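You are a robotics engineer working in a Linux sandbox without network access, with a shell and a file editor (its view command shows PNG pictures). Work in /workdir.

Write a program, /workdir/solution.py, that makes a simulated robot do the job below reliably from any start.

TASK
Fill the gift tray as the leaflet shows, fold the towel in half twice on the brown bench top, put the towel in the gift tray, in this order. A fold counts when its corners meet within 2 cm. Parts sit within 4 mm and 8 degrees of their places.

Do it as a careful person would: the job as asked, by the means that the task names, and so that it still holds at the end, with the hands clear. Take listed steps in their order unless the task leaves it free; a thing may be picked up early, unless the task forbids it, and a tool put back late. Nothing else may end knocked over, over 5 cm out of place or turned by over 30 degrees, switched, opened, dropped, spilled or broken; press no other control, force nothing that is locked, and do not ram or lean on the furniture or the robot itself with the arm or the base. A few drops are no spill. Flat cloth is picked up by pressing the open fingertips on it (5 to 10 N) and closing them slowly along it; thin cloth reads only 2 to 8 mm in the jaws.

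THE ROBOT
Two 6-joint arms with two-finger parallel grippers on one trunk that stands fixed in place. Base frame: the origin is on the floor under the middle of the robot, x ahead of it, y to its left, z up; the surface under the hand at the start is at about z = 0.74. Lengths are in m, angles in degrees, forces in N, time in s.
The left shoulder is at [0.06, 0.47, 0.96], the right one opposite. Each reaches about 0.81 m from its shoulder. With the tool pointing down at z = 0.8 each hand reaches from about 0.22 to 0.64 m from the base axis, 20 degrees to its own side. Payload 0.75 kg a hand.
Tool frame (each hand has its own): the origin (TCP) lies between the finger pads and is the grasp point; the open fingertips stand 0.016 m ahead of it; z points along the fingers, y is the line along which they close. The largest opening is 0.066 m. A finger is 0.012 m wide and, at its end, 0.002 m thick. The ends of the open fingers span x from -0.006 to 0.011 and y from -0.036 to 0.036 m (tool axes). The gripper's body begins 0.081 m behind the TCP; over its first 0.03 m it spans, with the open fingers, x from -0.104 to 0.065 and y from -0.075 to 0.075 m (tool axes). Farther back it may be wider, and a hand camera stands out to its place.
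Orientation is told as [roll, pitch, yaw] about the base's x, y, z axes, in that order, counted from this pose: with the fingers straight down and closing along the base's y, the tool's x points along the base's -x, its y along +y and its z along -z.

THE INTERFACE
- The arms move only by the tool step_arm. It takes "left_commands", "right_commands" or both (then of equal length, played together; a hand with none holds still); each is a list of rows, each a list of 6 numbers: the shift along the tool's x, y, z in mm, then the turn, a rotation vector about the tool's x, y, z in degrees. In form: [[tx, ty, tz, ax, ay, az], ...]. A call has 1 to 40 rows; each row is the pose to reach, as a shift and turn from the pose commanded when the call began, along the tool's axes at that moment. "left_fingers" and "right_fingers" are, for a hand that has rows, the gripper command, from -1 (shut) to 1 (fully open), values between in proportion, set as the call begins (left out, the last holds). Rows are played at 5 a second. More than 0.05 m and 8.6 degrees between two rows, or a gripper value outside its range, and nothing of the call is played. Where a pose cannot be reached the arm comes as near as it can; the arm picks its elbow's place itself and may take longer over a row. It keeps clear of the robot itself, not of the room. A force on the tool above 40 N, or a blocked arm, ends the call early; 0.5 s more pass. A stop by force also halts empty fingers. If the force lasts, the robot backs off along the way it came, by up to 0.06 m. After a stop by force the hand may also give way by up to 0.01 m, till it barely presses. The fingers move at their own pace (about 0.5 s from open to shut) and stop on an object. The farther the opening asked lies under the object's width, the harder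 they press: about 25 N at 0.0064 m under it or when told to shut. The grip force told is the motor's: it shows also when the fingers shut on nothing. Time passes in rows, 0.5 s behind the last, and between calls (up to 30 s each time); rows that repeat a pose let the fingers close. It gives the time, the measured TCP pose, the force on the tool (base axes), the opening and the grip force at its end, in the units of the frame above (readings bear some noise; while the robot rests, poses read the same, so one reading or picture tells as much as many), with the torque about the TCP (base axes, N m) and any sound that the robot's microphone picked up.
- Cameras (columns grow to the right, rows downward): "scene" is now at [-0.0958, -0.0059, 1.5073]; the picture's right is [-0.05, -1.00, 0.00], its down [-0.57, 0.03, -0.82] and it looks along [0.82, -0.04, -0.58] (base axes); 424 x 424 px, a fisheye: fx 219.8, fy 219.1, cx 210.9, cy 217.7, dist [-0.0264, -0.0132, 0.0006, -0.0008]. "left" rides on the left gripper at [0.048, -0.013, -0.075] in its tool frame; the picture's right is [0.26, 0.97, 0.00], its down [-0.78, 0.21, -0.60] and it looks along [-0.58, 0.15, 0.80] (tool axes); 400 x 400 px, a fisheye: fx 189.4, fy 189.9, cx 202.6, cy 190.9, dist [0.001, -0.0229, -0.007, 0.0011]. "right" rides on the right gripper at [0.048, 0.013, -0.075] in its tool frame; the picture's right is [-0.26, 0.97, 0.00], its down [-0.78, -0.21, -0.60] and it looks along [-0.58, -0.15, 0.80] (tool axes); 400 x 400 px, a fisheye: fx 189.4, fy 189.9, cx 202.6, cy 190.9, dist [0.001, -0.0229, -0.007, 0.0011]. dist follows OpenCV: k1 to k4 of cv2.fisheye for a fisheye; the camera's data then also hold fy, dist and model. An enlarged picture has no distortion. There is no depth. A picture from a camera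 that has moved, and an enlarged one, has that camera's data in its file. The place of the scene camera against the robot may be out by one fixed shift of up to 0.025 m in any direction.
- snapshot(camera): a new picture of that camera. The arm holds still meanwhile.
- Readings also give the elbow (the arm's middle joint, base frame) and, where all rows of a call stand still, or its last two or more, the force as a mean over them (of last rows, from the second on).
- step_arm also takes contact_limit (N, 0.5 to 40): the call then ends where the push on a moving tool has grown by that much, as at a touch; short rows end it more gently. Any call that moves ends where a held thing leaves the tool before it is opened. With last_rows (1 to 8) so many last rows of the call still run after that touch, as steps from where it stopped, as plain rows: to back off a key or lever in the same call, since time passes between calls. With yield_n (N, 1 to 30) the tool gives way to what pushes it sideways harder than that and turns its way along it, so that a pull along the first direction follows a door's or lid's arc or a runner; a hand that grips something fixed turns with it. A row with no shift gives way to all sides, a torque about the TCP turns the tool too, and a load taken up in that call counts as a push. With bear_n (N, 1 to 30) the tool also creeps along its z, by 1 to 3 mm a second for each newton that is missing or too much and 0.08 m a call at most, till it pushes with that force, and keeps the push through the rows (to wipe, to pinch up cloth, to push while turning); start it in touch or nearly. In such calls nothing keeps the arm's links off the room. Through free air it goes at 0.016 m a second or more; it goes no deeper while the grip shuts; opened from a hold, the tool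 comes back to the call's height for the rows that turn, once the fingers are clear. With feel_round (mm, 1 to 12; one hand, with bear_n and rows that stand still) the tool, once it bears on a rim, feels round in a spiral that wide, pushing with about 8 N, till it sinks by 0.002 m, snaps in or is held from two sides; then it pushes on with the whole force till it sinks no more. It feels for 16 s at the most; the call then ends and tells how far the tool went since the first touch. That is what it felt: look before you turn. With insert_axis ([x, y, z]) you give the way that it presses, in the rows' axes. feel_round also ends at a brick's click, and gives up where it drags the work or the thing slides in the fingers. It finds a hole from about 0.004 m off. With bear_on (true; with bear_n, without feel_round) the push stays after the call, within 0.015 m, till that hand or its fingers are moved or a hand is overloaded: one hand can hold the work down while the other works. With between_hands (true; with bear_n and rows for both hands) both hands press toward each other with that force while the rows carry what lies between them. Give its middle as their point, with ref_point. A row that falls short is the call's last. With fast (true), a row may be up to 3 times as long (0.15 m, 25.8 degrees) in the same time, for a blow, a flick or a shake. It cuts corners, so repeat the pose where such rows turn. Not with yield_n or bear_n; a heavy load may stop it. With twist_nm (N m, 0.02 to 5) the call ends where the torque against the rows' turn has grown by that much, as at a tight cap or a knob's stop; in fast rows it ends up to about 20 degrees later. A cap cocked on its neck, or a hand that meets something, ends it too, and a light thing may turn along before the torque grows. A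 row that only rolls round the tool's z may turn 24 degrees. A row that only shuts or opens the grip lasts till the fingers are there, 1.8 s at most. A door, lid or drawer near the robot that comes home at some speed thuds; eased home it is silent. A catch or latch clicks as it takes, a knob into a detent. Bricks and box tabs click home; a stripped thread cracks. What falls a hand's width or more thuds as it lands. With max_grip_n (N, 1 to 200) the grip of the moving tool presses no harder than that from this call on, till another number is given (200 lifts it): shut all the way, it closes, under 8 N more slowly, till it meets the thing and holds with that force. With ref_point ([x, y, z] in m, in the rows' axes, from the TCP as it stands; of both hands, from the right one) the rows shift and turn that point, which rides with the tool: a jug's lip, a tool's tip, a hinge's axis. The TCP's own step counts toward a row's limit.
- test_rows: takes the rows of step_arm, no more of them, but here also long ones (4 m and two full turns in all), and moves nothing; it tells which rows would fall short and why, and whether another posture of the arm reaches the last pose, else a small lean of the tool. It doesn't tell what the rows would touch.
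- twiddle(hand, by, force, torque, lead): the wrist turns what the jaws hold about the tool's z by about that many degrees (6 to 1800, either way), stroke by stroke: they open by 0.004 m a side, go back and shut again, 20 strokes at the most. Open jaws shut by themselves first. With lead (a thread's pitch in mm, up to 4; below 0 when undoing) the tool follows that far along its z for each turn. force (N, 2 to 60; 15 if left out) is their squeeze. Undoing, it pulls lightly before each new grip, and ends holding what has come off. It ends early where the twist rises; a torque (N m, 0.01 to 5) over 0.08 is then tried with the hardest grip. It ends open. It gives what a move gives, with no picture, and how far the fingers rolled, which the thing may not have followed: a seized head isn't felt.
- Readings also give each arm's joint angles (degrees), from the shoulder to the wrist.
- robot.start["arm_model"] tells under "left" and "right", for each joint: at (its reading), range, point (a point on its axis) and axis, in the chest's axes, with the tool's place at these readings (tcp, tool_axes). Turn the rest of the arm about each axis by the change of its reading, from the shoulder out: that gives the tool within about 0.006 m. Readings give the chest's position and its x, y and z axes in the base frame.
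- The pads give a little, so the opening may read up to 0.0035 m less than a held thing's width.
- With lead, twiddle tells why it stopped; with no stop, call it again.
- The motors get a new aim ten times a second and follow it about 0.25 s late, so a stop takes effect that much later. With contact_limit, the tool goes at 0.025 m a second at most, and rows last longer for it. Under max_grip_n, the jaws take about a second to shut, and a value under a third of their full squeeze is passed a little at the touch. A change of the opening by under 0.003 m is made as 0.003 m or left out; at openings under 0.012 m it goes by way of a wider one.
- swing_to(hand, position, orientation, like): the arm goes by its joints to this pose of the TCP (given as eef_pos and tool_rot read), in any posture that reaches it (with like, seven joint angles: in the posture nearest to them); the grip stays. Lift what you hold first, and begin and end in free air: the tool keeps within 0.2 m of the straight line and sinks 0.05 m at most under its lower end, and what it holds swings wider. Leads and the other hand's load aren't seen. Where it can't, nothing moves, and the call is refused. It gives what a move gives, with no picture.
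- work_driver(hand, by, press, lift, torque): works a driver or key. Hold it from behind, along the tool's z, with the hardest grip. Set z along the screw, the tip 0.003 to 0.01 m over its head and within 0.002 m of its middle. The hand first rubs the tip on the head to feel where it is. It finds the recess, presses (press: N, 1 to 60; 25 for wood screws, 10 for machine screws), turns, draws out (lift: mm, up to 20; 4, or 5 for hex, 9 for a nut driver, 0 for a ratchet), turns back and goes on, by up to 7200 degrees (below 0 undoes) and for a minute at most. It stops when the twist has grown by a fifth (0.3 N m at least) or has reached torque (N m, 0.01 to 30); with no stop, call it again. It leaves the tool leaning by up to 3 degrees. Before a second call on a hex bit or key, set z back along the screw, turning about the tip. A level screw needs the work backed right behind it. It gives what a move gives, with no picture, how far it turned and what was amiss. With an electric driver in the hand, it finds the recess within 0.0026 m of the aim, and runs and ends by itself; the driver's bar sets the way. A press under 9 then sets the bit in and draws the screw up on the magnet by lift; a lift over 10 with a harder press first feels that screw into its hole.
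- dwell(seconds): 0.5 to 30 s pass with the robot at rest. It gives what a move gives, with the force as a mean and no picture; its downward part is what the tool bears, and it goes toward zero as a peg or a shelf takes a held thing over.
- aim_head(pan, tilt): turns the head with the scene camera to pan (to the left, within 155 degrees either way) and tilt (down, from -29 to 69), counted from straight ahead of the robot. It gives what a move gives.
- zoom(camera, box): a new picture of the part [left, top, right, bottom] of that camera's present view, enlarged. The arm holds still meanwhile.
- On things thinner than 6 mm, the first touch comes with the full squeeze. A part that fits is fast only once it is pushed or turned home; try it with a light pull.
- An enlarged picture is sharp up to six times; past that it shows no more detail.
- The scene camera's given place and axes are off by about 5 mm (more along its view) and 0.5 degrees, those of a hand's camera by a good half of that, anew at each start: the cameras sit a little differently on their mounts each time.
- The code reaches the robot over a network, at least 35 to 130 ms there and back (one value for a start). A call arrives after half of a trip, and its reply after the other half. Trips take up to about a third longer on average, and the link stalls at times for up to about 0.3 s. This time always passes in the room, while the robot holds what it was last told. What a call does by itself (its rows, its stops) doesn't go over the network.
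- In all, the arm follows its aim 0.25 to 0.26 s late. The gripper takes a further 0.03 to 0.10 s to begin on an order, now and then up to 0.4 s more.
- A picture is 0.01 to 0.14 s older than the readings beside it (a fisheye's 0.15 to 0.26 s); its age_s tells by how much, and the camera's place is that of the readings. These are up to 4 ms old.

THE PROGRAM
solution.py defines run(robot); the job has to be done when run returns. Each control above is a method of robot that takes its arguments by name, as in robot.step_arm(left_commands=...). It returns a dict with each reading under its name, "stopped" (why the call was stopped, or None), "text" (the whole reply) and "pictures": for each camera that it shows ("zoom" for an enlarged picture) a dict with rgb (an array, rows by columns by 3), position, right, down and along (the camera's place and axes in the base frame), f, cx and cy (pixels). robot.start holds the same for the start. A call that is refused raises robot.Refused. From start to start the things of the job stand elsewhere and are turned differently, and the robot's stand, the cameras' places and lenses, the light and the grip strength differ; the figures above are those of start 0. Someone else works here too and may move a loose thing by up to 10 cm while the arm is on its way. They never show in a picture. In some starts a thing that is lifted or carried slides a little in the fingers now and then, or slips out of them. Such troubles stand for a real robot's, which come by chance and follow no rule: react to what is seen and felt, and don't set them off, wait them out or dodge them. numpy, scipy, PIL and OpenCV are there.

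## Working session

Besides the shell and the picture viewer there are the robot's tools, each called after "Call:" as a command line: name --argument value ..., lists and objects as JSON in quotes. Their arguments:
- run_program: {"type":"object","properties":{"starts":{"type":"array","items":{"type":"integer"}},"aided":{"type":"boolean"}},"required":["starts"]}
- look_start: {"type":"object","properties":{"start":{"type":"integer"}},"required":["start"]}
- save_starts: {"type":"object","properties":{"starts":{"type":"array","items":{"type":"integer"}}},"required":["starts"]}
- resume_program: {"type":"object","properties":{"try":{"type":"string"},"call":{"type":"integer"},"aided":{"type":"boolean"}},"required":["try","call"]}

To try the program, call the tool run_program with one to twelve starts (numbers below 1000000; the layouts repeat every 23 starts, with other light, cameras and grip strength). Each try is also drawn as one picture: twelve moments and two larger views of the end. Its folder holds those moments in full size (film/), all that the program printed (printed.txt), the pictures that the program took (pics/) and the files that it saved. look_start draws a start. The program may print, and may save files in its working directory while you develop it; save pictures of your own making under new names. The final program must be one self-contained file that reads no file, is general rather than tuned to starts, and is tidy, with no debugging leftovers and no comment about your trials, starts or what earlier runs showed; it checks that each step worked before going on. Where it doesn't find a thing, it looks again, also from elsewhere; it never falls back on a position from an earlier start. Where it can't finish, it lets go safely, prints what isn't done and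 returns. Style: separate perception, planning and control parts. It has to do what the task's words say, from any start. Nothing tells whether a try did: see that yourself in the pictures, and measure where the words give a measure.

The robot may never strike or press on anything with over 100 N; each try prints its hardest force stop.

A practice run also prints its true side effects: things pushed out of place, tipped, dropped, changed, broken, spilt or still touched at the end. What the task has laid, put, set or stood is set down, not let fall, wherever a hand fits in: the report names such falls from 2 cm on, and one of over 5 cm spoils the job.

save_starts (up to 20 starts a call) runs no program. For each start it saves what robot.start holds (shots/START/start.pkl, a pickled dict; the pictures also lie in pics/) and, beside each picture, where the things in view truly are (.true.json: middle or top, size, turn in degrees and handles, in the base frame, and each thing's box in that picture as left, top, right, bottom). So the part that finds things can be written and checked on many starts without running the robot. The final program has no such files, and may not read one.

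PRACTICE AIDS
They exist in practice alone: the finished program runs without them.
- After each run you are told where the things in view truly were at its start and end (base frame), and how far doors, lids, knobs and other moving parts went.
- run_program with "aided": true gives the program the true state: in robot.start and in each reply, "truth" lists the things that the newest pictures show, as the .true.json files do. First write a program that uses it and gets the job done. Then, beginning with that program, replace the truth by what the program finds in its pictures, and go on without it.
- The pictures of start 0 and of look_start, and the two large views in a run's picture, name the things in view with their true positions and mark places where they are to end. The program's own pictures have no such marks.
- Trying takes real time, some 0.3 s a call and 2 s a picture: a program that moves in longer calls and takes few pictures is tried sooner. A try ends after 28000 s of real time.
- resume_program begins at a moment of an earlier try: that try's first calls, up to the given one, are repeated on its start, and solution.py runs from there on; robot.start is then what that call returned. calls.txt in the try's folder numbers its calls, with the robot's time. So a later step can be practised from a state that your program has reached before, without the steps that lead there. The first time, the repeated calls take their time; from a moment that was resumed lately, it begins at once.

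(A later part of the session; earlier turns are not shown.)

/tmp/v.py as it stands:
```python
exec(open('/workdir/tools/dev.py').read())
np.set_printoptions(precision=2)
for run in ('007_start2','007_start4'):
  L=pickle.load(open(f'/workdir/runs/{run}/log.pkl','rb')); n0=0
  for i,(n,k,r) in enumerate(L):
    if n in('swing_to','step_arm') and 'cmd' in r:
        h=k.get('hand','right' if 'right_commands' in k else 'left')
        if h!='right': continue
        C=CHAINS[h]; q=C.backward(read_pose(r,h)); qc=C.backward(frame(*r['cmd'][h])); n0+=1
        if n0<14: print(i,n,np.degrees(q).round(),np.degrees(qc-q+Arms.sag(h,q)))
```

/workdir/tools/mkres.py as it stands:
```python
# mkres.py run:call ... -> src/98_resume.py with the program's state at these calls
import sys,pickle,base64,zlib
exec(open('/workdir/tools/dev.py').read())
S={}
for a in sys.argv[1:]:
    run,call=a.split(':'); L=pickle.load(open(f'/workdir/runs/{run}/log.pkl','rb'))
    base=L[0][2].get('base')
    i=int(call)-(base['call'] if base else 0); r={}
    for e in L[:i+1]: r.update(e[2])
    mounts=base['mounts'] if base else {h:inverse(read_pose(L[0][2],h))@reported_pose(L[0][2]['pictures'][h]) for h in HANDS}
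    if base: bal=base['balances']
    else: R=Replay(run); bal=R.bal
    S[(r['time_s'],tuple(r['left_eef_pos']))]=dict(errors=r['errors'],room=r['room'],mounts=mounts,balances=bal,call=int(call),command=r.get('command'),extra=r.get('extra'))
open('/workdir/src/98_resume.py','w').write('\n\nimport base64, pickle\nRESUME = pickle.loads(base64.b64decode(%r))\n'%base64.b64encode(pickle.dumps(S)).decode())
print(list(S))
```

```bash
cd /workdir && cat src/37_cloth.py src/90_run.py src/99_dev.py; cat exp/a4.py exp/v.py
```

```text
# ======================================================================================
# Perception: the towel
# ======================================================================================

TOWEL_WIDTH = 0.252
SQUARE, PACKET = (0.246, 0.260), (0.252, 0.138)


@dataclass
class Line:
    """A straight stretch of an outline, with the cloth on its left."""
    point: np.ndarray
    way: np.ndarray

    @property
    def inward(self):
        return np.cross(UP, self.way)

    def crossing(self, other):
        return self.point + self.way * cross2(other.point - self.point, other.way) / cross2(self.way, other.way)


def fit_line(points, way):
    """The line through most of the points that runs roughly along `way`."""
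    weights = np.ones(len(points))
    for softness in (0.006, 0.003, 0.002, 0.002):
        line = Line(weights @ points / weights.sum(), way)
        along, across = (points - line.point) @ way, (points - line.point) @ line.inward
        slope = (weights * along) @ across / ((weights * along) @ along + 1e-9)
        way = unit(way + slope * line.inward)
        weights = 1.0 / (1.0 + ((across - slope * along) / softness) ** 2)
    return Line(line.point, way)


@dataclass
class Corner:
    """A corner of an outline, with the bearings along which the outline comes and goes."""
    point: np.ndarray
    coming: float
    going: float
    index: int

    @property
    def inward(self):
        return self.going + np.pi / 2 - wrap(self.going - self.coming) / 2

    @property
    def skew(self):
        return abs(wrap(self.going - self.coming - np.pi / 2))


@dataclass
class Hem:
    """A short edge of the towel from corner to corner, with the cloth on its left."""
    start: np.ndarray
    end: np.ndarray

    @property
    def middle(self):
        return (self.start + self.end) / 2

    @property
    def length(self):
        return float(np.linalg.norm(self.end - self.start))

    @property
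    def facing(self):
        """The bearing from the edge into the cloth."""
        return wrap(bearing(self.end - self.start) + np.pi / 2)

    @property
    def site(self):
        return frame(self.middle, about_z(self.facing))


@dataclass
class Sheet:
    """The folded towel's corners, counter-clockwise from the left one of its short edges."""
    corners: np.ndarray

    @property
    def yaw(self):
        return bearing(self.corners[2:].mean(0) - self.corners[:2].mean(0))

    @property
    def pose(self):
        return frame(self.corners.mean(0), about_z(self.yaw))

    @property
    def sides(self):
        return np.linalg.norm(self.corners - np.roll(self.corners, -1, axis=0), axis=1)

    def moved_to(self, pose):
        return Sheet(apply(pose @ inverse(self.pose), self.corners))

    def fits(self, size):
        """Whether it is a rectangle of about this length and width."""
        diagonals = np.linalg.norm(self.corners[:2] - self.corners[2:], axis=1)
        return np.abs(self.sides - np.tile(size[::-1], 2)).max() < 0.022 and np.ptp(diagonals) < 0.03


class Outline:
    """The outline, counter-clockwise, of the towel's largest patch or of that `near` a point.

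    It is taken to lie `height` over the bench, and is `sure` where nothing hides its outside.
    """

    CELL, STEP = 0.0015, 0.002
    LOW, HIGH = np.array([0.10, -0.55]), np.array([0.95, 0.85])

    def __init__(self, view, height=0.004, near=None):
        xs, ys = (np.arange(low, high, self.CELL) for low, high in zip(self.LOW, self.HIGH))
        grid = np.stack(np.broadcast_arrays(xs, ys[:, None], BENCH_Z + height), -1).astype(np.float32)
        at = view.project(grid)
        seen = np.uint8(sample(view.open, at) > 0.99)
        cloth = np.uint8(sample(view.colour("blue"), at) > 0.3) * seen
        cloth = cv2.morphologyEx(cv2.morphologyEx(cloth, cv2.MORPH_OPEN, disc(1)), cv2.MORPH_CLOSE, disc(2))
        contours = cv2.findContours(cloth, cv2.RETR_EXTERNAL, cv2.CHAIN_APPROX_NONE)[0]
        contour = max((each for each in contours if cv2.contourArea(each) * self.CELL ** 2 > 0.0006),
                      key=cv2.contourArea if near is None else lambda each: cv2.pointPolygonTest(
                          each, ((near[:2] - self.LOW) / self.CELL).tolist(), True),
                      default=np.zeros((1, 1, 2), np.int32))
        self.area = cv2.contourArea(contour) * self.CELL ** 2
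        shade = cv2.GaussianBlur(np.log(sample(view.rgb.sum(2), at) + 0.01), (0, 0), 2.0)
        self.relief = np.hypot(*np.gradient(shade)) / self.CELL
        cells = contour[::-1 if cv2.contourArea(contour, True) < 0 else 1, 0].astype(float)
        cells = gaussian_filter1d(cells, 1.5, axis=0, mode="wrap")
        marks = np.r_[0.0, np.cumsum(np.linalg.norm(np.roll(cells, -1, axis=0) - cells, axis=1))]
        steps = np.arange(0.0, marks[-1] + 1e-9, self.STEP / self.CELL)
        cells = np.array([np.interp(steps, marks, np.r_[column, column[0]]) for column in cells.T]).T
        self.points = np.c_[self.LOW + cells * self.CELL, np.full(len(cells), BENCH_Z)]
        self.sure = sample(cv2.erode(seen, disc(3)), cells[None])[0] > 0

    def side(self, start, end, reach=0.015):
        """The line of the outline that runs near the way between two points, or None."""
        guess = Line((start + end) / 2, unit((end - start) * [1.0, 1.0, 0.0]))
        ways = unit(np.roll(self.points, -3, axis=0) - np.roll(self.points, 3, axis=0))
        offsets = self.points - guess.point
        near = (self.sure & (np.abs(offsets @ guess.way) < np.linalg.norm(end - start) / 2)
                & (np.abs(offsets @ guess.inward) < reach) & (ways @ guess.way > 0.85))
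        return fit_line(self.points[near], guess.way) if near.sum() >= 6 else None

    def corners(self, leg=0.03):
        """The corners that are about square."""
        count, span = len(self.points), int(leg / self.STEP)
        coming = self.points - np.roll(self.points, span, axis=0)
        going = np.roll(coming, -span, axis=0)
        turns = np.arctan2(cross2(coming, going), np.sum(coming * going, axis=1))
        peaks = (turns > 0.8) & (turns == maximum_filter1d(turns, 2 * span + 1, mode="wrap"))
        corners = []
        for index in np.flatnonzero(peaks):
            legs = [(index + sign * np.arange(3, span + 4)) % count for sign in (-1, 1)]
            if all(self.sure[each[:span * 2 // 3]].all() for each in legs):
                first, second = (fit_line(self.points[each[self.sure[each]]], unit(way[index]))
                                 for each, way in zip(legs, (coming, going)))
                corners.append(Corner(first.crossing(second), bearing(first.way),
                                      bearing(second.way), index))
        return [corner for corner in corners if corner.skew < 0.6
                and np.linalg.norm(corner.point - self.points[corner.index]) < 0.015]

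    def stacked_corner(self, point, inward, doubt):
        """Where the sides of a square corner near a point meet, whatever steps its layers make; or None."""
        coming, going = heading(inward + np.pi / 4), heading(inward - np.pi / 4)
        sides = [self.side(point + 0.08 * coming, point, doubt), self.side(point, point + 0.08 * going, doubt)]
        if any(side is None for side in sides) or cross2(sides[0].way, sides[1].way) < 0.9:
            return None
        return sides[0].crossing(sides[1])

    def roughness(self, points):
        """How steeply the cloth's shading changes at these points, which tells of creases."""
        return float(sample(self.relief, ((points[:, :2] - self.LOW) / self.CELL)[None]).mean())

    def hems(self, whole=True):
        """The stretches that may be a short edge with flat cloth behind it, the likeliest first.

        Each begins at a corner. Unless it is to be `whole`, the corner at its end may be tucked in.
        """
        found, corners = [], self.corners()
        for first in corners:
            ahead = np.roll(self.points, -first.index, axis=0)
            ends = [(each.point, (each.index - first.index) % len(ahead), 0.03 * each.skew) for each in corners]
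            ends += [(point, 85, 0.04) for point in ahead[85:86] if not whole]
            for end, count, doubt in ends:
                hem = Hem(first.point, end)
                if (0.19 if whole else 0.16) < hem.length < 0.28:
                    bulge = np.abs((ahead[:count] - hem.start) @ heading(hem.facing)).max()
                    rough = self.roughness(apply(hem.site, list(itertools.product(
                        np.linspace(0.02, 0.05, 7), np.linspace(-0.4, 0.4, 40) * hem.length, [0.0]))))
                    if bulge < 0.024 and rough < 10:
                        found.append((0.3 * abs(hem.length - TOWEL_WIDTH) + bulge + 0.03 * first.skew
                                      + doubt + 0.01 * rough, hem))
        return [hem for _, hem in sorted(found, key=lambda each: each[0])]

    def sheet(self, yaw):
        """The quadrangle that the outline makes, taken as turned about by `yaw`; or None."""
        box = cv2.boxPoints(cv2.minAreaRect(np.float32(self.points[:, :2])))
        box = np.c_[box, np.full(4, BENCH_Z)]
        box = np.roll(box, -np.argmin((box + np.roll(box, -1, axis=0)) @ heading(yaw)), axis=0)
        sides = [self.side(a + 0.1 * (b - a), b + 0.1 * (a - b), 0.03)
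                 for a, b in zip(box, np.roll(box, -1, axis=0))]
        if any(side is None for side in sides):
            return None
        return Sheet(np.array([sides[index - 1].crossing(side) for index, side in enumerate(sides)]))


def run(robot):
    place = Workplace(robot)
    place.survey()
    check_all(place)
    Filling(place).run()
    Folding(place).run()


# ---- development only ----
import pickle, traceback, time, zlib
np.set_printoptions(precision=1, suppress=True, linewidth=170)
DEV = {"log": [], "t": 0.0, "truth": {}}


def note(*a):
    print("[%d %.0fs]" % (len(DEV["log"]) - 1, DEV["t"]), *[round(float(x), 4) if isinstance(x, (float, np.floating)) else x for x in a], file=DEV.setdefault("file", None) or DEV.__setitem__("file", open("notes.txt", "w")) or DEV["file"], flush=True)


def print(*a, _print=print, **k):
    _print(*a, **k)
    if "file" not in k:
        note(*a)


def true_of(thing):
    t = DEV["truth"].get(getattr(thing, "name", "gift tray"))
    if t is None:
        return None
    return frame(np.array(t["centre"]) - thing.middle, about_z(np.radians(t["yaw"]))), t.get("tilt")


def check(thing, pose):
    t = true_of(thing)
    if t:
        note("   truth-est", getattr(thing, "name", "tray"), (apply(t[0], thing.middle) - apply(pose, thing.middle)) * 1000,
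             "" if getattr(thing, "round", False) else round(np.degrees(wrap(yaw_of(t[0]) - yaw_of(pose), np.pi)), 1), "tilt", t[1])


def check_seat(part):
    t, tr = true_of(part), true_of(TRAY)
    if t and tr:
        d = inverse(tr[0] @ TRAY.seat(part)) @ t[0]
        note("   true in seat", part.name, d[:3, 3] * 1000, "" if part.round else round(np.degrees(wrap(yaw_of(d), np.pi)), 1), "tilt", t[1])


def check_towel():
    t = DEV["truth"].get("towel")
    if t:
        note("   towel", (np.array(t["own_corners"]) * 1000 - [0, 0, 740]).round().astype(int).tolist())


def check_folds():
    t = DEV["truth"].get("towel")
    if t:
        c = np.array(t["own_corners"])[:, :2] * 1000
        note("   GAPS 14 23 | 12 34 13 24", [round(np.linalg.norm(c[a] - c[b])) for a, b in ((0, 3), (1, 2), (0, 1), (2, 3), (0, 2), (1, 3))], "open", t.get("lies_open"), "top", t.get("top_z"))


def stat(f, tag, yaw):
    f.eyes.close_up("scene", f.eyes.around(TRAY, 0.05) if tag in ("land3", "end") else box_corners((0.24, -0.15, 0.74), (0.66, 0.3, 0.8)))
    t = DEV["truth"].get("towel")
    if t:
        c = np.array(t["own_corners"]) - [0, 0, BENCH_Z]
        if "order" not in DEV and tag in ("land1", "square", "packet"):
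            local = c @ about_z(yaw)
            if tag == "packet":
                DEV["order"] = list(np.argsort(c[:, 2])[[3, 0, 1, 2]])
            else:
                left, right = np.argsort(-local[:, 1]).reshape(2, 2)
                left, right = left[np.argsort(c[left, 2])], right[np.argsort(c[right, 2])]
                DEV["order"] = [left[0], right[0], right[1], left[1]]
        c = c[DEV.get("order", [0, 1, 2, 3])]
        mm = lambda v: (np.asarray(v) @ about_z(yaw) * 1000).round().astype(int).tolist()
        o = c[1] * [1, 1, 0]
        note("STAT", tag, round(np.degrees(yaw)), "c2", (c[1] * 1000).round().astype(int).tolist(), "c1", mm(c[0] - o), "c3", mm(c[2] - o), "c4", mm(c[3] - o), "tips", [mm(f.hands.tips(h) - o - BENCH_Z * UP) for h in HANDS if f.hands.tips(h)[2] < 0.95], [f.arms.opening(h) for h in HANDS],
             "gaps", [round(1000 * np.linalg.norm((c[a] - c[b])[:2])) for a, b in ((0, 3), (1, 2), (0, 1), (2, 3), (0, 2), (1, 3))])


def check_all(place):
    for k, v in place.calibration.errors.items():
        note("calib", k, np.r_[np.degrees(v[:6]), v[6:12] * 1000, np.degrees(v[12:])] if len(v) > 6 else v * 1000)
    for thing, pose in place.room.poses.items():
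        if thing is not LEAFLET:
            check(thing, pose)


class Logged:
    def __init__(self, robot):
        self.robot, self.start, self.Refused = robot, robot.start, robot.Refused
        self.keep("start", {}, robot.start)

    def keep(self, name, kw, r):
        DEV["t"] = r.get("time_s", DEV["t"])
        for t in r.get("truth") or []:
            if "centre" in t:
                DEV["truth"][t["name"]] = t
        r = dict(r)
        r["pictures"] = {c: {**p, "rgb": cv2.imencode(".png", np.asarray(p["rgb"]))[1]} for c, p in r.get("pictures", {}).items()}
        if DEV.get("place"):
            r["errors"] = {k: v.copy() for k, v in DEV["place"].calibration.errors.items()}
            r["command"] = {k: v.copy() for k, v in DEV["place"].arms.command.items()}
            r["extra"] = copy.deepcopy(DEV.get("extra"))
            r["room"] = {getattr(k, "name", "tray"): v.copy() for k, v in DEV["place"].room.poses.items()}
        DEV["log"].append((name, kw, r))

    def __getattr__(self, name):
        def call(**kw):
            r = getattr(self.robot, name)(**kw)
            self.keep(name, copy.deepcopy(kw), r)
            return r
        return call


_init = Workplace.__init__


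def _logged_init(self, robot):
    _init(self, robot)
    DEV["place"] = self


Workplace.__init__ = _logged_init
_run = run


def resumed(robot):
    state = RESUME[min(RESUME, key=lambda k: abs(k[0] - robot.start["time_s"]) + 1000 * np.abs(np.subtract(k[1], robot.start["left_eef_pos"])).sum())]
    DEV["log"][0][2]["base"] = state
    robot.start = {**robot.start, "pictures": {c: robot.snapshot(camera=c)["pictures"][c] for c in ("scene", *HANDS)}}
    place = Workplace(robot)
    place.calibration.mounts, place.calibration.errors = state["mounts"], state["errors"]
    named = {"tray": TRAY, **{p.name: p for p in (*PARTS, LEAFLET)}}
    place.room.poses = {named[k]: v for k, v in state["room"].items() if k in named}
    place.eyes.balances = dict(state["balances"])
    place.room.seated = [p for p in PARTS if p in place.room.poses and np.linalg.norm(difference(place.room.poses[p], place.room.poses[TRAY] @ TRAY.seat(p))[:3]) < 0.015]
    if state.get("command"):
        place.arms.command = dict(state["command"])
        for hand in HANDS:
            place.arms._learn(hand)
    DEV["extra"] = state.get("extra") or {}
    place.room.bench_edge = spot_bench_edge(place.eyes.glance("scene"))
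    return place


def run(robot):
    t0 = time.time()
    try:
        if robot.start["time_s"] > 1:
            experiment(resumed(Logged(robot)))
        else:
            _run(Logged(robot))
    except Exception:
        print(" | ".join(l.strip()[20:] if "File" in l else l for l in traceback.format_exc().splitlines() if "File" in l or not l.startswith(" "))[-300:])
    finally:
        note("real", time.time() - t0, "cpu", time.process_time())
        pickle.dump(DEV["log"], open("log.pkl", "wb"))

def Cn():
    return (np.array(DEV["truth"]["towel"]["own_corners"]) - [0, 0, BENCH_Z])[DEV["order"]]

def trial(f, name, yaw, pin, angle, pinch, reopen=None, flip=False):
    H = f.hands
    c2 = Cn()[1] * [1, 1, 0] + BENCH_Z * UP
    tail = yaw + np.radians(angle)
    start = c2 + about_z(yaw) @ [*pin, 0] - pinch.depth * heading(tail)
    hold = pinch.hold(start, tail, flip)
    H.hover("right", hold, pinch.opening, 0.06)
    note("=====", name)
    H.take("right", hold, pinch)
    at = H.tips("right") * [1, 1, 0] + BENCH_Z * UP
    key = lambda s, h, sl: trailing_hold(at, tail, flip, s, h, sl)
    H.sweep([key(0.01, 0.05, 20), key(0.035, 0.13, 0), key(0.035, 0.13, -25), key(0.035, 0.13, 0)])
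    stat(f, "lifted", yaw)
    H.sweep([key(0.01, 0.05, 0), key(-0.005, 0.015, 0)])
    if reopen:
        for o in reopen:
            f.arms.grip({"right": o}, 4, **{**H._pressing("right"), "bear_n": 3})
        H.ease_off("right", 0.06)
    else:
        H.let_go(key(-0.005, 0.015, 5), {"right": tail + np.pi}, (0.022, 0.034))
    stat(f, "released", yaw)

def experiment(place):
    f = Folding(place)
    yaw = np.radians(70)
    stat(f, "packet", yaw)
    for v in VARIANTS:
        try:
            trial(f, v[0], yaw, *v[1:])
        except Setback as e:
            note("setback", e)
            f.arms.grip({"right": 0.04})
VARIANTS = [
 ("diag 55", (0.044, 0.036), 39, Pinch(0.057, 0.066, 0.008, 0.0135, (0.05, 0.036, 0.022), 0.0105)),
 ("top", (0.072, 0.046), 14, Pinch(0.066, 0.066, 0.012, 0.0), (0.025, 0.045, 0.064)),
 ("hem 56", (0.055, 0.044), 14, Pinch(0.057, 0.066, 0.008, 0.0135, (0.05, 0.036, 0.022), 0.0105)),
]
```

```bash
cd /workdir && cat src/60_control.py src/65_looking.py src/70_filling.py
```

```text
# ======================================================================================
# Control: soft arms with friction
# ======================================================================================

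class Setback(Exception):
    """A step did not work out."""


class Slip(Setback):
    """What a hand held has left it."""


class Defeat(Exception):
    """The job cannot be finished."""


def read_pose(readings, hand):
    turn = Rotation.from_euler("xyz", readings[f"{hand}_tool_rot"], degrees=True)
    return frame(readings[f"{hand}_eef_pos"], turn.as_matrix() @ TOOL_DOWN)


class Arms:
    """Moves the arms. Their commands run ahead by what gravity and friction will take back."""

    SLACK = np.radians([0.12, 0.72, 0.33, 0.14, 0.18, 0.12])
    MOST_BIAS = np.radians([0.4, 0.8, 0.7, 0.7, 0.7, 0.7])
    CALL_ROWS, LONGEST_STEP, WIDEST_TURN = 40, 0.047, np.radians(8.2)

    def __init__(self, robot, calibration):
        self.robot, self.calibration = robot, calibration
        self.readings = robot.start
        self.lead, self.bias = ({hand: np.zeros(6) for hand in HANDS} for _ in range(2))
        self.command = {hand: self.joints(hand) - self.sag(hand, self.joints(hand)) for hand in HANDS}
        self.drag = 0.0

    def joints(self, hand):
        return CHAINS[hand].backward(read_pose(self.readings, hand))

    def tool(self, hand):
        return self.calibration.tool(hand, self.joints(hand))

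    def opening(self, hand):
        return self.readings[f"{hand}_width"]

    def push(self, hand):
        """The upward force on the tool; the joints' friction shows in it too."""
        return self.readings[f"{hand}_force"][2]

    @staticmethod
    def sag(hand, joints):
        """How far the arm's own weight bends each joint."""
        chain = CHAINS[hand]
        elbow, wrist, tool = chain.links(joints)
        levers = (np.diff([chain.shoulder, elbow, wrist, apply(tool, [0.0, 0.0, -0.1])], axis=0)
                  @ heading(chain.sign * joints[0]))
        return np.radians([0.0, levers @ [2.4, 1.55, 0.8], levers @ [0.0, 1.75, 1.0], 0.0,
                           0.8 * levers[2], 0.0])

    def _learn(self, hand):
        """Splits how far the command leads an arm at rest into friction and a lasting bias."""
        joints = self.joints(hand)
        ahead = self.command[hand] + self.sag(hand, joints) - joints
        self.lead[hand] = np.clip(ahead - self.bias[hand], -self.SLACK, self.SLACK)
        self.bias[hand] = np.clip(ahead - self.lead[hand], -self.MOST_BIAS, self.MOST_BIAS)

    def _aims(self, hand, path):
        aims, before = [], self.joints(hand)
        for joints in path:
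            self.lead[hand] = np.clip(self.lead[hand] + 8 * (joints - before), -self.SLACK, self.SLACK)
            self.bias[hand] *= np.exp(-np.abs(joints - before).max() / 0.4)
            aims.append(joints - self.sag(hand, joints) + self.lead[hand] + self.bias[hand])
            before = joints
        return aims

    def swing(self, hand, pose):
        """Swings an arm to a pose in free air. From then on its command is known exactly."""
        joints = self.calibration.joints(hand, pose)
        aim = joints - self.sag(hand, joints)
        tool = CHAINS[hand].forward(aim)
        turn = Rotation.from_matrix(tool[:3, :3] @ TOOL_DOWN).as_euler("xyz", degrees=True)
        try:
            self.readings = self.robot.swing_to(hand=hand, position=tool[:3, 3].tolist(),
                                                orientation=turn.tolist(),
                                                like=list(self.readings[f"{hand}_joint angles"]))
        except self.robot.Refused:
            return
        self.command[hand] = self.joints(hand) if self.readings["stopped"] else aim
        self._learn(hand)

    def _in_short_steps(self, aims):
        """The aims of each hand, with more put between where a step is too long."""
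        ways = {hand: np.array([self.command[hand], *aims[hand]]) for hand in aims}
        steps = np.array([[difference(b, a) for a, b in itertools.pairwise(
            map(CHAINS[hand].forward, way))] for hand, way in ways.items()])
        counts = np.ceil(np.maximum(np.linalg.norm(steps[..., :3], axis=2) / self.LONGEST_STEP,
                                    np.linalg.norm(steps[..., 3:], axis=2) / self.WIDEST_TURN)
                         .max(0) + 1e-9).astype(int)
        return {hand: [a + (b - a) * share / count
                       for (a, b), count in zip(itertools.pairwise(way), counts)
                       for share in range(1, count + 1)] for hand, way in ways.items()}

    def _play(self, aims, openings, **options):
        aims = self._in_short_steps(aims)
        for hand, opening in openings.items():
            options[f"{hand}_fingers"] = float(np.clip(2 * opening / FULL_OPENING - 1, -1, 1))
        for at in range(0, len(next(iter(aims.values()))), self.CALL_ROWS):
            for hand, way in aims.items():
                origin = inverse(CHAINS[hand].forward(self.command[hand]))
                rows = [origin @ CHAINS[hand].forward(aim) for aim in way[at:at + self.CALL_ROWS]]
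                options[f"{hand}_commands"] = [
                    np.r_[1000 * row[:3, 3], np.degrees(rotation_vector(row[:3, :3]))].tolist()
                    for row in rows]
            try:
                self.readings = self.robot.step_arm(**options)
            except self.robot.Refused as refusal:
                raise Setback(f"a move was refused: {refusal}") from None
            trouble = self.readings["stopped"] or (
                "did not get there" if "out of reach" in self.readings["text"] else None)
            for hand, way in aims.items():
                self.command[hand] = (self.joints(hand) if trouble or "bear_n" in options
                                      else way[:at + self.CALL_ROWS][-1])
            if trouble:
                raise (Slip if "left the tool" in trouble else Setback)(f"the arm {trouble}")

    def follow(self, paths, openings=None, touching=False, **options):
        """Takes each hand along its rows of joint angles, at the same time, and lets it settle."""
        swift = any(np.abs(path[-1] - [self.joints(hand), *path][-4:][0]).max() > 0.05
                    for hand, path in paths.items())
        length = max(map(len, paths.values())) + (3 if swift else 1)
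        self._play({hand: self._aims(hand, [*path, *path[-1:] * (length - len(path))])
                    for hand, path in paths.items()}, openings or {}, **options)
        if not touching:
            for hand in paths:
                self._learn(hand)

    def trace(self, paths, openings=None, touching=False, **options):
        """Takes each hand along its rows of tool poses, at the same time."""
        self.follow({hand: [self.calibration.joints(hand, pose) for pose in path]
                     for hand, path in paths.items()}, openings, touching, **options)

    def line(self, hand, pose, step=ROW_STEP, touching=False):
        self.trace({hand: pose_line(self.tool(hand), pose, step)}, touching=touching)

    def miss(self, hand, pose):
        """How far the tool is from a pose, a turn counting by its effect 5 cm away."""
        return float(np.linalg.norm(difference(pose, self.tool(hand)) * np.repeat([1.0, 0.05], 3)))

    def sink(self, hand, pose, heights, tolerance=0.0):
        """Lowers the tool toward a pose by slow steps, till it is within `tolerance` of above it.

        Steps that keep going down turn few joints back, so friction spoils them least.
        """
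        self.drag = 0.0
        for height in heights:
            goal = shifted(pose, height * UP)
            self.line(hand, goal, max(0.002, 0.2 * self.miss(hand, goal)))
            self.drag = max(self.drag, self.push(hand))
            note("  sink", height, 1000 * difference(self.tool(hand), goal))
            if np.linalg.norm((goal - self.tool(hand))[:2, 3]) < tolerance:
                break

    def feel_down(self, hand, pose, heights):
        """Goes on from `sink` by short steps till something bears the tool; returns its height."""
        for height in heights:
            self.line(hand, shifted(pose, height * UP), 0.003, touching=True)
            reached = (self.tool(hand) - pose)[2, 3]
            note("  feel", height, 1000 * difference(self.tool(hand), pose), self.push(hand), self.drag)
            if self.push(hand) > self.drag + 4.5 or reached > height + 0.006:
                break
        return reached

    def settle(self):
        """Lets the arms come to rest; a picture shows them as they were a moment before."""
        self.readings = self.robot.dwell(seconds=0.5)

    def grip(self, openings, rows=3, **options):
        """Sets the openings of the hands while the arms stand still."""
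        self._play({hand: [self.command[hand]] * rows for hand in openings}, openings, **options)


# ======================================================================================
# Control: using the cameras
# ======================================================================================

class Eyes:
    """Takes pictures and keeps the room up to date with what they show."""

    def __init__(self, robot, arms, room):
        self.robot, self.arms, self.room = robot, arms, room
        self.calibration = room.calibration
        self.lenses, self.balances = dict(robot.start["pictures"]), {}

    def _view(self, camera, picture):
        view = View(picture, self.calibration.camera(camera, reported_pose(picture)),
                    self.balances.get(camera))
        pieces = []
        for hand in HANDS:
            joints, opening = self.arms.joints(hand), self.arms.opening(hand)
            tool = self.calibration.tool(hand, joints)
            if camera == hand:
                pieces += [apply(tool, piece) for piece in finger_pieces(opening)]
            else:
                pieces += arm_pieces(hand, CHAINS[hand].backward(tool), opening)
        return view.without(pieces, 0.008 if camera == "scene" else 0.025)

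    def glance(self, camera):
        """The camera's whole view, with the robot masked out."""
        if camera in HANDS:
            self.arms.settle()
        picture = self.lenses[camera] = self.robot.snapshot(camera=camera)["pictures"][camera]
        view = self._view(camera, picture)
        self.balances.setdefault(camera, view.balance)
        return view

    def close_up(self, camera, points):
        """An enlarged view that holds these points."""
        pose = (self.calibration.camera(camera, reported_pose(self.lenses[camera]))
                if camera == "scene" else self.arms.tool(camera) @ self.calibration.mount(camera))
        wide = View(self.lenses[camera], pose)
        at = wide.project(points)
        half = np.clip(np.ptp(at, axis=0).max() / 2 + 3, wide.size[0] / 12, wide.size[0] / 3.5)
        middle = np.clip((at.min(0) + at.max(0)) / 2, half, wide.size - half - 1)
        box = np.round(np.r_[middle - half, middle + half]).astype(int).tolist()
        return self._view(camera, self.robot.zoom(camera=camera, box=box)["pictures"]["zoom"])

    def past_parts(self, view, target=None, beyond=None):
        """The view without the parts, or without those that may hide the point `beyond`."""
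        limit = np.inf if beyond is None else np.linalg.norm((beyond - view.eye)[:2])
        return view.without([piece for part in PARTS if part is not target and part in self.room.poses
                             and np.linalg.norm((self.room.poses[part][:3, 3] - view.eye)[:2]) < limit
                             for piece in placed(part, self.room.poses[part])], 0.004)

    def around(self, thing, margin):
        """Points that bound a thing and a margin round it."""
        corners = apply(self.room.poses[thing], thing.bounds)
        return np.vstack([corners + margin * way for way in circle(4)])

    def bench_spots(self, spacing):
        """Spots on the bench, outside the tray and in front of the leaflet."""
        spots = np.array(list(itertools.product(np.arange(self.room.bench_edge, 0.86, spacing),
                                                np.arange(-0.68, 0.55, spacing), [BENCH_Z])))
        keep = np.any(np.abs(apply(inverse(self.room.poses[TRAY]), spots)[:, :2])
                      > TRAY.HALF + 0.005, axis=1)
        if LEAFLET in self.room.poses:
            keep &= LEAFLET.distance(apply(inverse(self.room.poses[LEAFLET]), spots)) > 0.008
        return spots[keep]

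    def free_spots(self):
        """Spots where the scene camera sees bare bench all round."""
        view, spots = self.glance("scene"), self.bench_spots(0.02)
        ring = np.vstack([radius * circle(12) for radius in (0.02, 0.04, 0.055)])
        bare = sample(view.colour("brown") * view.open, view.project(spots[:, None] + ring))
        spots = spots[(bare.min(1) > 0.15) & (spots[:, 1] > -0.5)
                      & (spots[:, 0] > self.room.bench_edge + 0.055)]
        return spots[[self.room.thing_gap(spot + 0.02 * UP[None]) > 0.045 for spot in spots]]

    def tray_guesses(self):
        """Where the tray may be: as it was, shifted, or shifted and turned."""
        known = self.room.poses.get(TRAY)
        if known is not None:
            yield known
            yield spot_tray(self.glance("scene"), yaw_of(known) + np.array([-0.3, 0.0, 0.3]))
        for offset in (0, 15, 30):
            yield spot_tray(self.glance("scene"), np.radians(np.arange(offset, 360, 45)))

    def find_tray(self):
        """Looks for the tray with the scene camera. Returns the close view and its free fit."""
        known = self.room.poses.get(TRAY)
        for guess in self.tray_guesses():
            if guess is not None:
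                self.room.put_tray(guess)
                view = self.past_parts(self.close_up("scene", self.around(TRAY, 0.02)))
                fit = sight_tray([view], guess, 0.015, 0.015)
                note("find tray", fit and (fit.matched, fit.expected, fit.values * 1000))
                if fit is not None:
                    self.room.put_tray(fit_pose([view], TRAY, standing_at(levelled(fit.pose)),
                                                [0.01, 0.01, 0.03]).pose)
                    return view, fit
        if known is not None:
            self.room.put_tray(known)
        raise Setback("the gift tray is not to be seen")

    def follow_tray(self, view):
        """The tray's pose as a view shows it near its known place, or None."""
        known = self.room.poses[TRAY]
        fit = fit_pose([self.past_parts(view)], TRAY, lambda v: nudged(known, v),
                       [0.006, 0.006, 0.002, 0.005, 0.005, 0.02], reaches=(8, 5, 3, 2.5, 2.5))
        note("tray", fit.matched, fit.expected, 1000 * fit.values)
        if fit.expected < 15:
            return known
        if fit.support < (0.5 if fit.expected > 60 else 0.7):
            return None
        self.room.put_tray(levelled(fit.pose))
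        return fit.pose
< truncated lines 297-323 >
...n nudged(known, v)

        fit = max((fit_pose([view], NearPart(part), place, spread, start, (8, 5, 4, 3, 2.5, 2.5))
                   for start in (None, search_pose(view, part, place, spread))),
                  key=lambda each: each.matched)
        note("follow", part.name, fit.matched, fit.expected, 1000 * fit.values)
        if fit.support < 0.5 or fit.matched < 25 or not shows_colour(view, part, fit.pose):
            return None
        self.room.poses[part] = levelled(fit.pose)
        return fit.pose

    def held_pose(self, view, hand, part, expected, measured):
        """The pose of a held part in the tool's frame, or None.

        An `expected` pose that was `measured` stands unless the part has clearly slid.
        """
        tool, model = view.pose @ inverse(self.calibration.mount(hand)), NearPart(part)
        spread = np.array([0.002, 0.0015, 0.0015, 0.012, 0.012, 1e-6 if part.round else 0.04, 0.0])
        spread = spread * (0.2 if measured else 1.0) + [0, 0, 0, 0, 0, 0, 0.005]

        def place(v):
            return shifted(tool @ frame(v[:3], rotation(v[3:6])) @ expected, -v[6] * UP)

        fits = [fit_pose([view], model, place, spread, [0, 0, 0, 0, 0, 0, slide], (5, 4, 3, 2.5, 2.5))
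                for slide in (0.0, 0.005, 0.01, 0.016)]
        best = max(fits, key=lambda fit: fit.support - 8 * abs(fit.values[6]))
        if measured and abs(best.values[6]) < 0.0015:
            best.pose = tool @ expected
        note("held", part.name, [(f.matched, f.expected) for f in fits], 1000 * best.values)
        return inverse(tool) @ best.pose if best.support > 0.35 and best.matched > 20 else None

    def is_seated(self, view, part):
        """Whether the view shows the part in its pocket; None if too little of it is in sight."""
        seat = self.room.poses[TRAY] @ TRAY.seat(part)
        fit = fit_pose([self.past_parts(view, part, seat[:3, 3])], UpperPart(part),
                       lambda v: nudged(seat, v), [0.002, 0.002, 0.003, 0.03, 0.03, 0.03])
        note("seated", part.name, fit.matched, fit.expected, 1000 * fit.values)
        if fit.expected < 25:
            return None
        return fit.support > 0.45 and fit.values[2] < 0.007


# ======================================================================================
# The job: surveying the bench and filling the tray
# ======================================================================================

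def persist(work, recover, patience):
    """Does the work; after each setback, up to `patience` times, it recovers and goes on."""
    for attempt in range(patience + 1):
        try:
            if attempt:
                recover()
            return work()
        except Setback as setback:
            print(f"Setback: {setback}.")
            reason = str(setback)
    raise Defeat(reason)


class Workplace:
    """The robot at its bench: finds its bearings and moves its arms about safely."""

    HEAD = {"pan": 0.0, "tilt": 50.0}

    def __init__(self, robot):
        self.robot = robot
        self.calibration = Calibration({
            hand: inverse(read_pose(robot.start, hand)) @ reported_pose(robot.start["pictures"][hand])
            for hand in HANDS})
        self.room = Room(self.calibration)
        self.arms = Arms(robot, self.calibration)
        self.eyes = Eyes(robot, self.arms, self.room)

    def room_for(self, hand):
        """The room as one hand finds it while the other stands still."""
        other, = set(HANDS) - {hand}
        return self.room.beside(other, self.arms.joints(other))

    def route(self, hand, pose, opening=None, load=None):
        """Rows to a tool pose. `load` is a part and its pose in the tool's frame."""
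        shape = gripper_points(round(max(opening or 0.0, self.arms.opening(hand)), 3))
        if load:
            shape = np.vstack([shape, scattered(apply(load[1], load[0].cloud[::5]), 0.012)])
        rows = plan_travel(self.room_for(hand), hand, self.arms.joints(hand),
                           self.calibration.joints(hand, pose), shape, load[:1] if load else ())
        if rows is None:
            raise Setback(f"there is no clear way for the {hand} hand")
        return rows

    def travel(self, hand, pose, opening=None, load=None):
        self.arms.follow({hand: self.route(hand, pose, opening, load)},
                         {} if opening is None else {hand: opening})

    def back_off(self, hand):
        """Lifts a hand that is low down, as far as it can go straight up."""
        tool = self.arms.tool(hand)
        for lift in np.arange(BENCH_Z + 0.2 - tool[2, 3], 0.01, -0.02):
            if self.room.reach(hand, shifted(tool, lift * UP)) > 0.0:
                self.arms.line(hand, shifted(tool, lift * UP), 0.015)
                return

    def parking(self, hand, load):
        """Where a hand waits; with a load, it keeps its slant."""
        if load is None:
            return PARKED[hand]
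        axes = self.arms.tool(hand)[:3, :3]
        poses = [frame(PARKED[hand][:3, 3] + [0.1, 0.0, -0.06], about_z(turn) @ axes)
                 for turn in np.radians(np.arange(0, 360, 15))]
        return max(poses, key=lambda pose: self.room.reach(hand, pose))

    def park(self, *hands):
        """Takes the hands out of the scene camera's way."""
        paths = {hand: self.route(hand, PARKED[hand]) for hand in hands
                 if self.arms.miss(hand, PARKED[hand]) > 0.03}
        if paths:
            self.arms.follow(paths)

    def survey(self):
        """Finds the tray, the leaflet and the parts, and calibrates the arms on the tray."""
        for hand in HANDS:
            self.arms.swing(hand, PARKED[hand])
        self.park(*HANDS)
        self.robot.aim_head(**self.HEAD)
        for _ in range(3):
            view, fit = self.eyes.find_tray()
            self.calibration.restart(self.room.poses[TRAY])
            self.calibration.add("scene", view, fit)
            self.find_things(PARTS)
            counts = [self.show_tray_to(hand) for hand in ("right", "left")]
            self.eyes.find_tray()
            moved = difference(self.room.poses[TRAY], self.calibration.tray)
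            note("survey", counts, moved * 1000)
            if counts[0] >= 3 and counts[1] >= 2 and np.linalg.norm(moved[[0, 1, 5]] * [1, 1, 0.2]) < 0.005:
                self.find_things(PARTS)
                return
        raise Setback("the cameras do not agree on where the gift tray is")

    def show_tray_to(self, hand):
        """Calibrates an arm by views of the tray. Returns how many of them were of use."""
        count = 0
        self.room.put_tray(self.calibration.tray)
        for pose in plan_tray_views(self.room, hand, self.calibration.tray):
            self.travel(hand, pose, FULL_OPENING)
            view = self.eyes.past_parts(self.eyes.glance(hand))
            fit = sight_tray([view], self.calibration.tray, 0.012, 0.03 if count else 0.06)
            note("sight", hand, fit and (fit.matched, fit.expected, fit.values * 1000))
            if fit is not None:
                self.calibration.add(hand, view, fit)
                count += 1
        self.park(hand)
        return count

    def find_things(self, parts):
        """Finds the leaflet and these parts with the scene camera. Returns the parts not found."""
        view = self.eyes.glance("scene")
        self.room.bench_edge, leaflet = spot_bench_edge(view), spot_leaflet(view)
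        if leaflet is not None:
            self.room.poses[LEAFLET] = leaflet
        spots = self.eyes.bench_spots(0.004)
        for x, y in ((0.48, -0.06), (0.42, 0.25), (0.40, -0.42), (0.65, 0.0)):
            if parts:
                middle = np.array([x, y, BENCH_Z])
                view = self.eyes.close_up("scene", middle + box_corners([-0.24, -0.23, 0], [0.24, 0.23, 0.08]))
                parts = self.eyes.find_parts(view, parts,
                                             spots[np.abs(spots - middle).max(1) < 0.28])
        return parts


class Filling:
    """Puts the parts in their pockets, in the leaflet's order."""

    DEPTH = TRAY.POCKET_TOP - TRAY.FLOOR

    def __init__(self, place):
        self.place, self.room, self.arms, self.eyes = place, place.room, place.arms, place.eyes
        self.plan = self.held = None

    @property
    def waiting(self):
        return [part for part in PARTS if part not in self.room.seated]

    def run(self):
        persist(self.work, self.recover, 10)

    def work(self):
        while self.waiting:
            if self.held is None:
                self.choose()
                self.take()
            if self.plan.final:
                self.insert()
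                self.room.seat(self.plan.part)
            else:
                self.stand()

    def recover(self):
        """Backs off after a setback and finds out where everything is now."""
        if self.plan:
            part, hand = self.plan.part, self.plan.hand
            if self.held is not None and not self.holds():
                self.held = None
            self.place.back_off(hand)
            self.place.travel(hand, self.place.parking(hand, self.load), load=self.load)
        self.eyes.find_tray()
        view = self.eyes.close_up("scene", self.eyes.around(TRAY, 0.06))
        loose = [part for part in self.waiting if self.held is None or part is not self.plan.part]
        for part in self.place.find_things(loose):
            if not self.eyes.is_seated(view, part):
                raise Defeat(f"the {part.name} is not to be found")
            self.room.seat(part)
        if self.held is not None:
            self.plan = plan_delivery(self.room, self.plan, self.eyes.free_spots())
            if self.plan is None:
                raise Defeat("there is no place to put down what the hand holds")

    @property
    def load(self):
        return None if self.held is None else (self.plan.part, self.held)

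    def holds(self):
        width = grip_width(self.plan.part, inverse(self.held))
        return abs(self.arms.opening(self.plan.hand) - width) < 0.009

    def choose(self):
        self.plan = plan_next(self.room, self.waiting, self.eyes.free_spots())
        if self.plan is None:
            raise Setback(f"the {self.waiting[0].name} is out of reach")
        note("PLAN", self.plan.part.name, self.plan.hand, self.plan.final, self.plan.cost, np.degrees(np.arccos(-self.plan.grip[2, 2])))
        self.place.park(*(hand for hand in HANDS if hand != self.plan.hand))

    def take(self):
        part, hand, grip = self.plan.part, self.plan.hand, self.plan.grip
        known = self.room.poses[part]
        rise = hover_height(part, known, known @ grip)
        self.place.travel(hand, shifted(known @ grip, rise * UP), open_for(part, grip, TAKING[0]))
        pose = self.eyes.follow_part(self.eyes.glance(hand), part)
        if pose is None:
            raise Setback(f"the {part.name} is not where it was")
        check(part, pose)
        self.arms.sink(hand, pose @ grip, (rise - 0.015, 0.016, 0.006, 0.0))
        if self.arms.miss(hand, pose @ grip) > 0.005:
            self.arms.sink(hand, pose @ grip, (0.0,))
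        if self.arms.miss(hand, pose @ grip) > 0.009:
            raise Setback(f"something is in the way to the {part.name}")
        self.arms.grip({hand: 0.0}, 5)
        tool = self.arms.tool(hand)
        self.held = gripped(part, inverse(pose) @ tool)
        note("width", self.arms.opening(hand), grip_width(part, inverse(self.held)))
        if not self.holds():
            self.held = None
            self.arms.grip({hand: open_for(part, grip, TAKING[0])})
            raise Setback(f"the jaws missed the {part.name}")
        del self.room.poses[part]
        self.arms.line(hand, shifted(tool, rise * UP), 0.015)
        self.measure_held(self.eyes.glance(hand), False)

    def measure_held(self, view, measured=True):
        part, hand = self.plan.part, self.plan.hand
        held = self.eyes.held_pose(view, hand, part, self.held, measured) if self.holds() else None
        if held is None:
            raise Setback(f"the {part.name} is not in the hand as it was")
        self.held = held
        check(part, self.arms.tool(hand) @ held)

    def stand(self):
        part, hand, goal = self.plan.part, self.plan.hand, self.plan.goal
        self.place.travel(hand, shifted(goal, 0.045 * UP) @ inverse(self.held), load=self.load)
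        self.measure_held(self.eyes.glance(hand))
        tool = goal @ inverse(self.held)
        self.arms.sink(hand, tool, (0.028, 0.016, 0.009))
        if self.arms.feel_down(hand, tool, (0.003, -0.002, -0.006, -0.010)) > 0.012:
            raise Setback(f"something is in the way of the {part.name}")
        self.release(goal, TAKING[0] / 2)
        if self.eyes.follow_part(self.eyes.glance(hand), part) is None:
            raise Setback(f"the {part.name} does not stand where it was put")
        check(part, self.room.poses[part])

    def release(self, pose, play):
        """Lets go of the part, which stands at `pose`, and lifts the hand."""
        part, hand, tool = self.plan.part, self.plan.hand, self.arms.tool(self.plan.hand)
        check_seat(part)
        self.arms.grip({hand: min(FULL_OPENING, self.arms.opening(hand) + 2 * play + 0.002)}, 4)
        self.held, self.room.poses[part] = None, pose
        self.arms.line(hand, shifted(tool, hover_height(part, pose, tool) * UP), 0.012)

    def sight_pocket(self, pocket):
        """Looks at the held part and the tray. Returns the pose that the part is to have."""
        part, hand = self.plan.part, self.plan.hand
        view = self.eyes.glance(hand)
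        self.measure_held(view)
        tray = self.eyes.follow_tray(view.without(placed(part, self.arms.tool(hand) @ self.held), 0.02))
        if tray is None:
            raise Setback("the gift tray is not where it was")
        return tray @ pocket

    def insert(self):
        part, hand, seat = self.plan.part, self.plan.hand, self.plan.goal
        pocket = inverse(self.room.poses[TRAY]) @ seat
        self.place.travel(hand, shifted(seat, 0.075 * UP) @ inverse(self.held), load=self.load)
        seat = self.sight_pocket(pocket)
        for _ in range(2):
            self.arms.sink(hand, seat @ inverse(self.held), self.DEPTH + np.array([0.03, 0.017]))
            tool = self.sight_pocket(pocket) @ inverse(self.held)
            self.arms.sink(hand, tool, self.DEPTH + np.array([0.010, 0.007, 0.005]), 0.001)
            check_seat(part)
            if self.arms.feel_down(hand, tool, (0.019, 0.013, 0.004, -0.002, -0.006, -0.010)) < 0.011:
                break
        else:
            self.plan = dataclasses.replace(self.plan, final=False)
            raise Setback(f"the {part.name} meets the rim of its pocket")
        self.release(self.room.poses[TRAY] @ pocket, RELEASING[0])
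        if self.eyes.is_seated(self.eyes.glance(hand), part) is False:
            raise Setback(f"the {part.name} does not sit in its pocket")
        check_seat(part)
```

```bash
cd /workdir && cat tools/s.sh tools/n.sh tools/b.sh tools/res.sh; ls runs 2>/dev/null | tail -5; ls | head -50
```

```text
# s.sh [run] : compact STAT notes
r=${1:-$(ls /workdir/runs | tail -1)}; echo $r
grep -E "${2:-STAT|====|pinched|etback|Traceback}" /workdir/runs/$r/notes.txt | sed -E 's/^\[([0-9]+) [0-9]+s\]/\1/; s/array//g; s/ +/ /g; s/, /,/g; s/\(\[[^]]*\]\),\(\[/[/; s/STAT //' | cut -c1-160
# n.sh [pattern to drop] -> the notes of the latest run
cd /workdir; r=$(ls runs | tail -1); echo $r; grep -v "sink\|  at \|  towel\|real\|${1:-corner}" runs/$r/notes.txt | sed 's/array//g; s/np.float64//g; s/ [0-9]*s\]/]/' | cut -c1-220
# b.sh NNN [pattern] -> key notes of a batch
cd /workdir; for r in runs/$1_*; do echo "== $r"; grep "${2:-Setback\|Defeat\|line \|STAT square\|STAT packet\|STAT end\|Not done}" $r/notes.txt | sed 's/array//g; s/np.float64//g; s/ tips \[\] \[[0-9., ]*\]//; s/, /,/g; s/.*| line [0-9]*,in run | //' | cut -c1-${3:-200}; done
# res.sh run:call ... -> adds these moments to the resume table
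cd /workdir; touch tools/moments.txt; for a in "$@"; do grep -qx "$a" tools/moments.txt || echo "$a" >> tools/moments.txt; done
python3 tools/mkres.py $(tail -14 tools/moments.txt) 010_start2:188 010_start3:229 010_start5:297 010_start7:213 >/dev/null
078_start22
078_start6
078_start9
079_start20
080_start14
build.sh
exp
notes.txt
pics
runs
shots
solution.py
src
src_bak_ctx7
src_bak_ctx8
src_bak_ctx9
start0
tools
view
```

```bash
cd /workdir && sh tools/s.sh 080_start14 "STAT|====|pinched|pressed" | cut -c1-220
```

```text
080_start14
5 packet 70 c2 [514,-75,3] c1 [11,15,23] c3 [1,0,9] c4 [2,-10,16] tips [] [0.032,0.0324] gaps [26,1,18,10,17,10]
6 ===== diag 55
10 pressed right -0.719 [-1.7 -1.3 -0.9] tilt 26.5902 reach 17.313
14 pinched right 0.0096
18 lifted 70 c2 [490,9,124] c1 [3,0,159] c3 [-1,0,136] c4 [-1,-15,140] tips [[-1,3,123]] [0.032,0.0088] gaps [16,1,3,15,4,15]
23 released 70 c2 [530,-101,3] c1 [3,23,24] c3 [4,-3,8] c4 [-2,-2,12] tips [[47,44,102]] [0.032,0.0344] gaps [25,5,23,6,25,2]
24 ===== top
28 pressed right 1.4468 [ 2.4 1.3 10.8] tilt 33.0 reach 9.684
29 pinched right 0.0096
33 lifted 70 c2 [503,-130,3] c1 [106,16,112] c3 [114,-11,95] c4 [104,-5,87] tips [[114,31,123]] [0.032,0.008] gaps [21,114,107,11,28,104]
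40 released 70 c2 [508,-131,3] c1 [57,13,67] c3 [94,-10,3] c4 [85,-7,4] tips [[75,23,68]] [0.032,0.0644] gaps [35,95,58,10,44,85]
41 ===== hem 56
45 pressed right -1.6435 [-1.9 -1.4 -1.2] tilt 13.2211 reach 18.7638
49 pinched right 0.0092
53 lifted 70 c2 [520,-47,131] c1 [20,-12,150] c3 [21,-26,71] c4 [17,-18,79] tips [[5,31,129]] [0.032,0.0084] gaps [7,34,23,9,15,25]
58 released 70 c2 [521,-118,5] c1 [21,-6,28] c3 [56,-5,3] c4 [54,-12,7] tips [[19,41,104]] [0.032,0.034] gaps [34,56,22,7,35,56]
```

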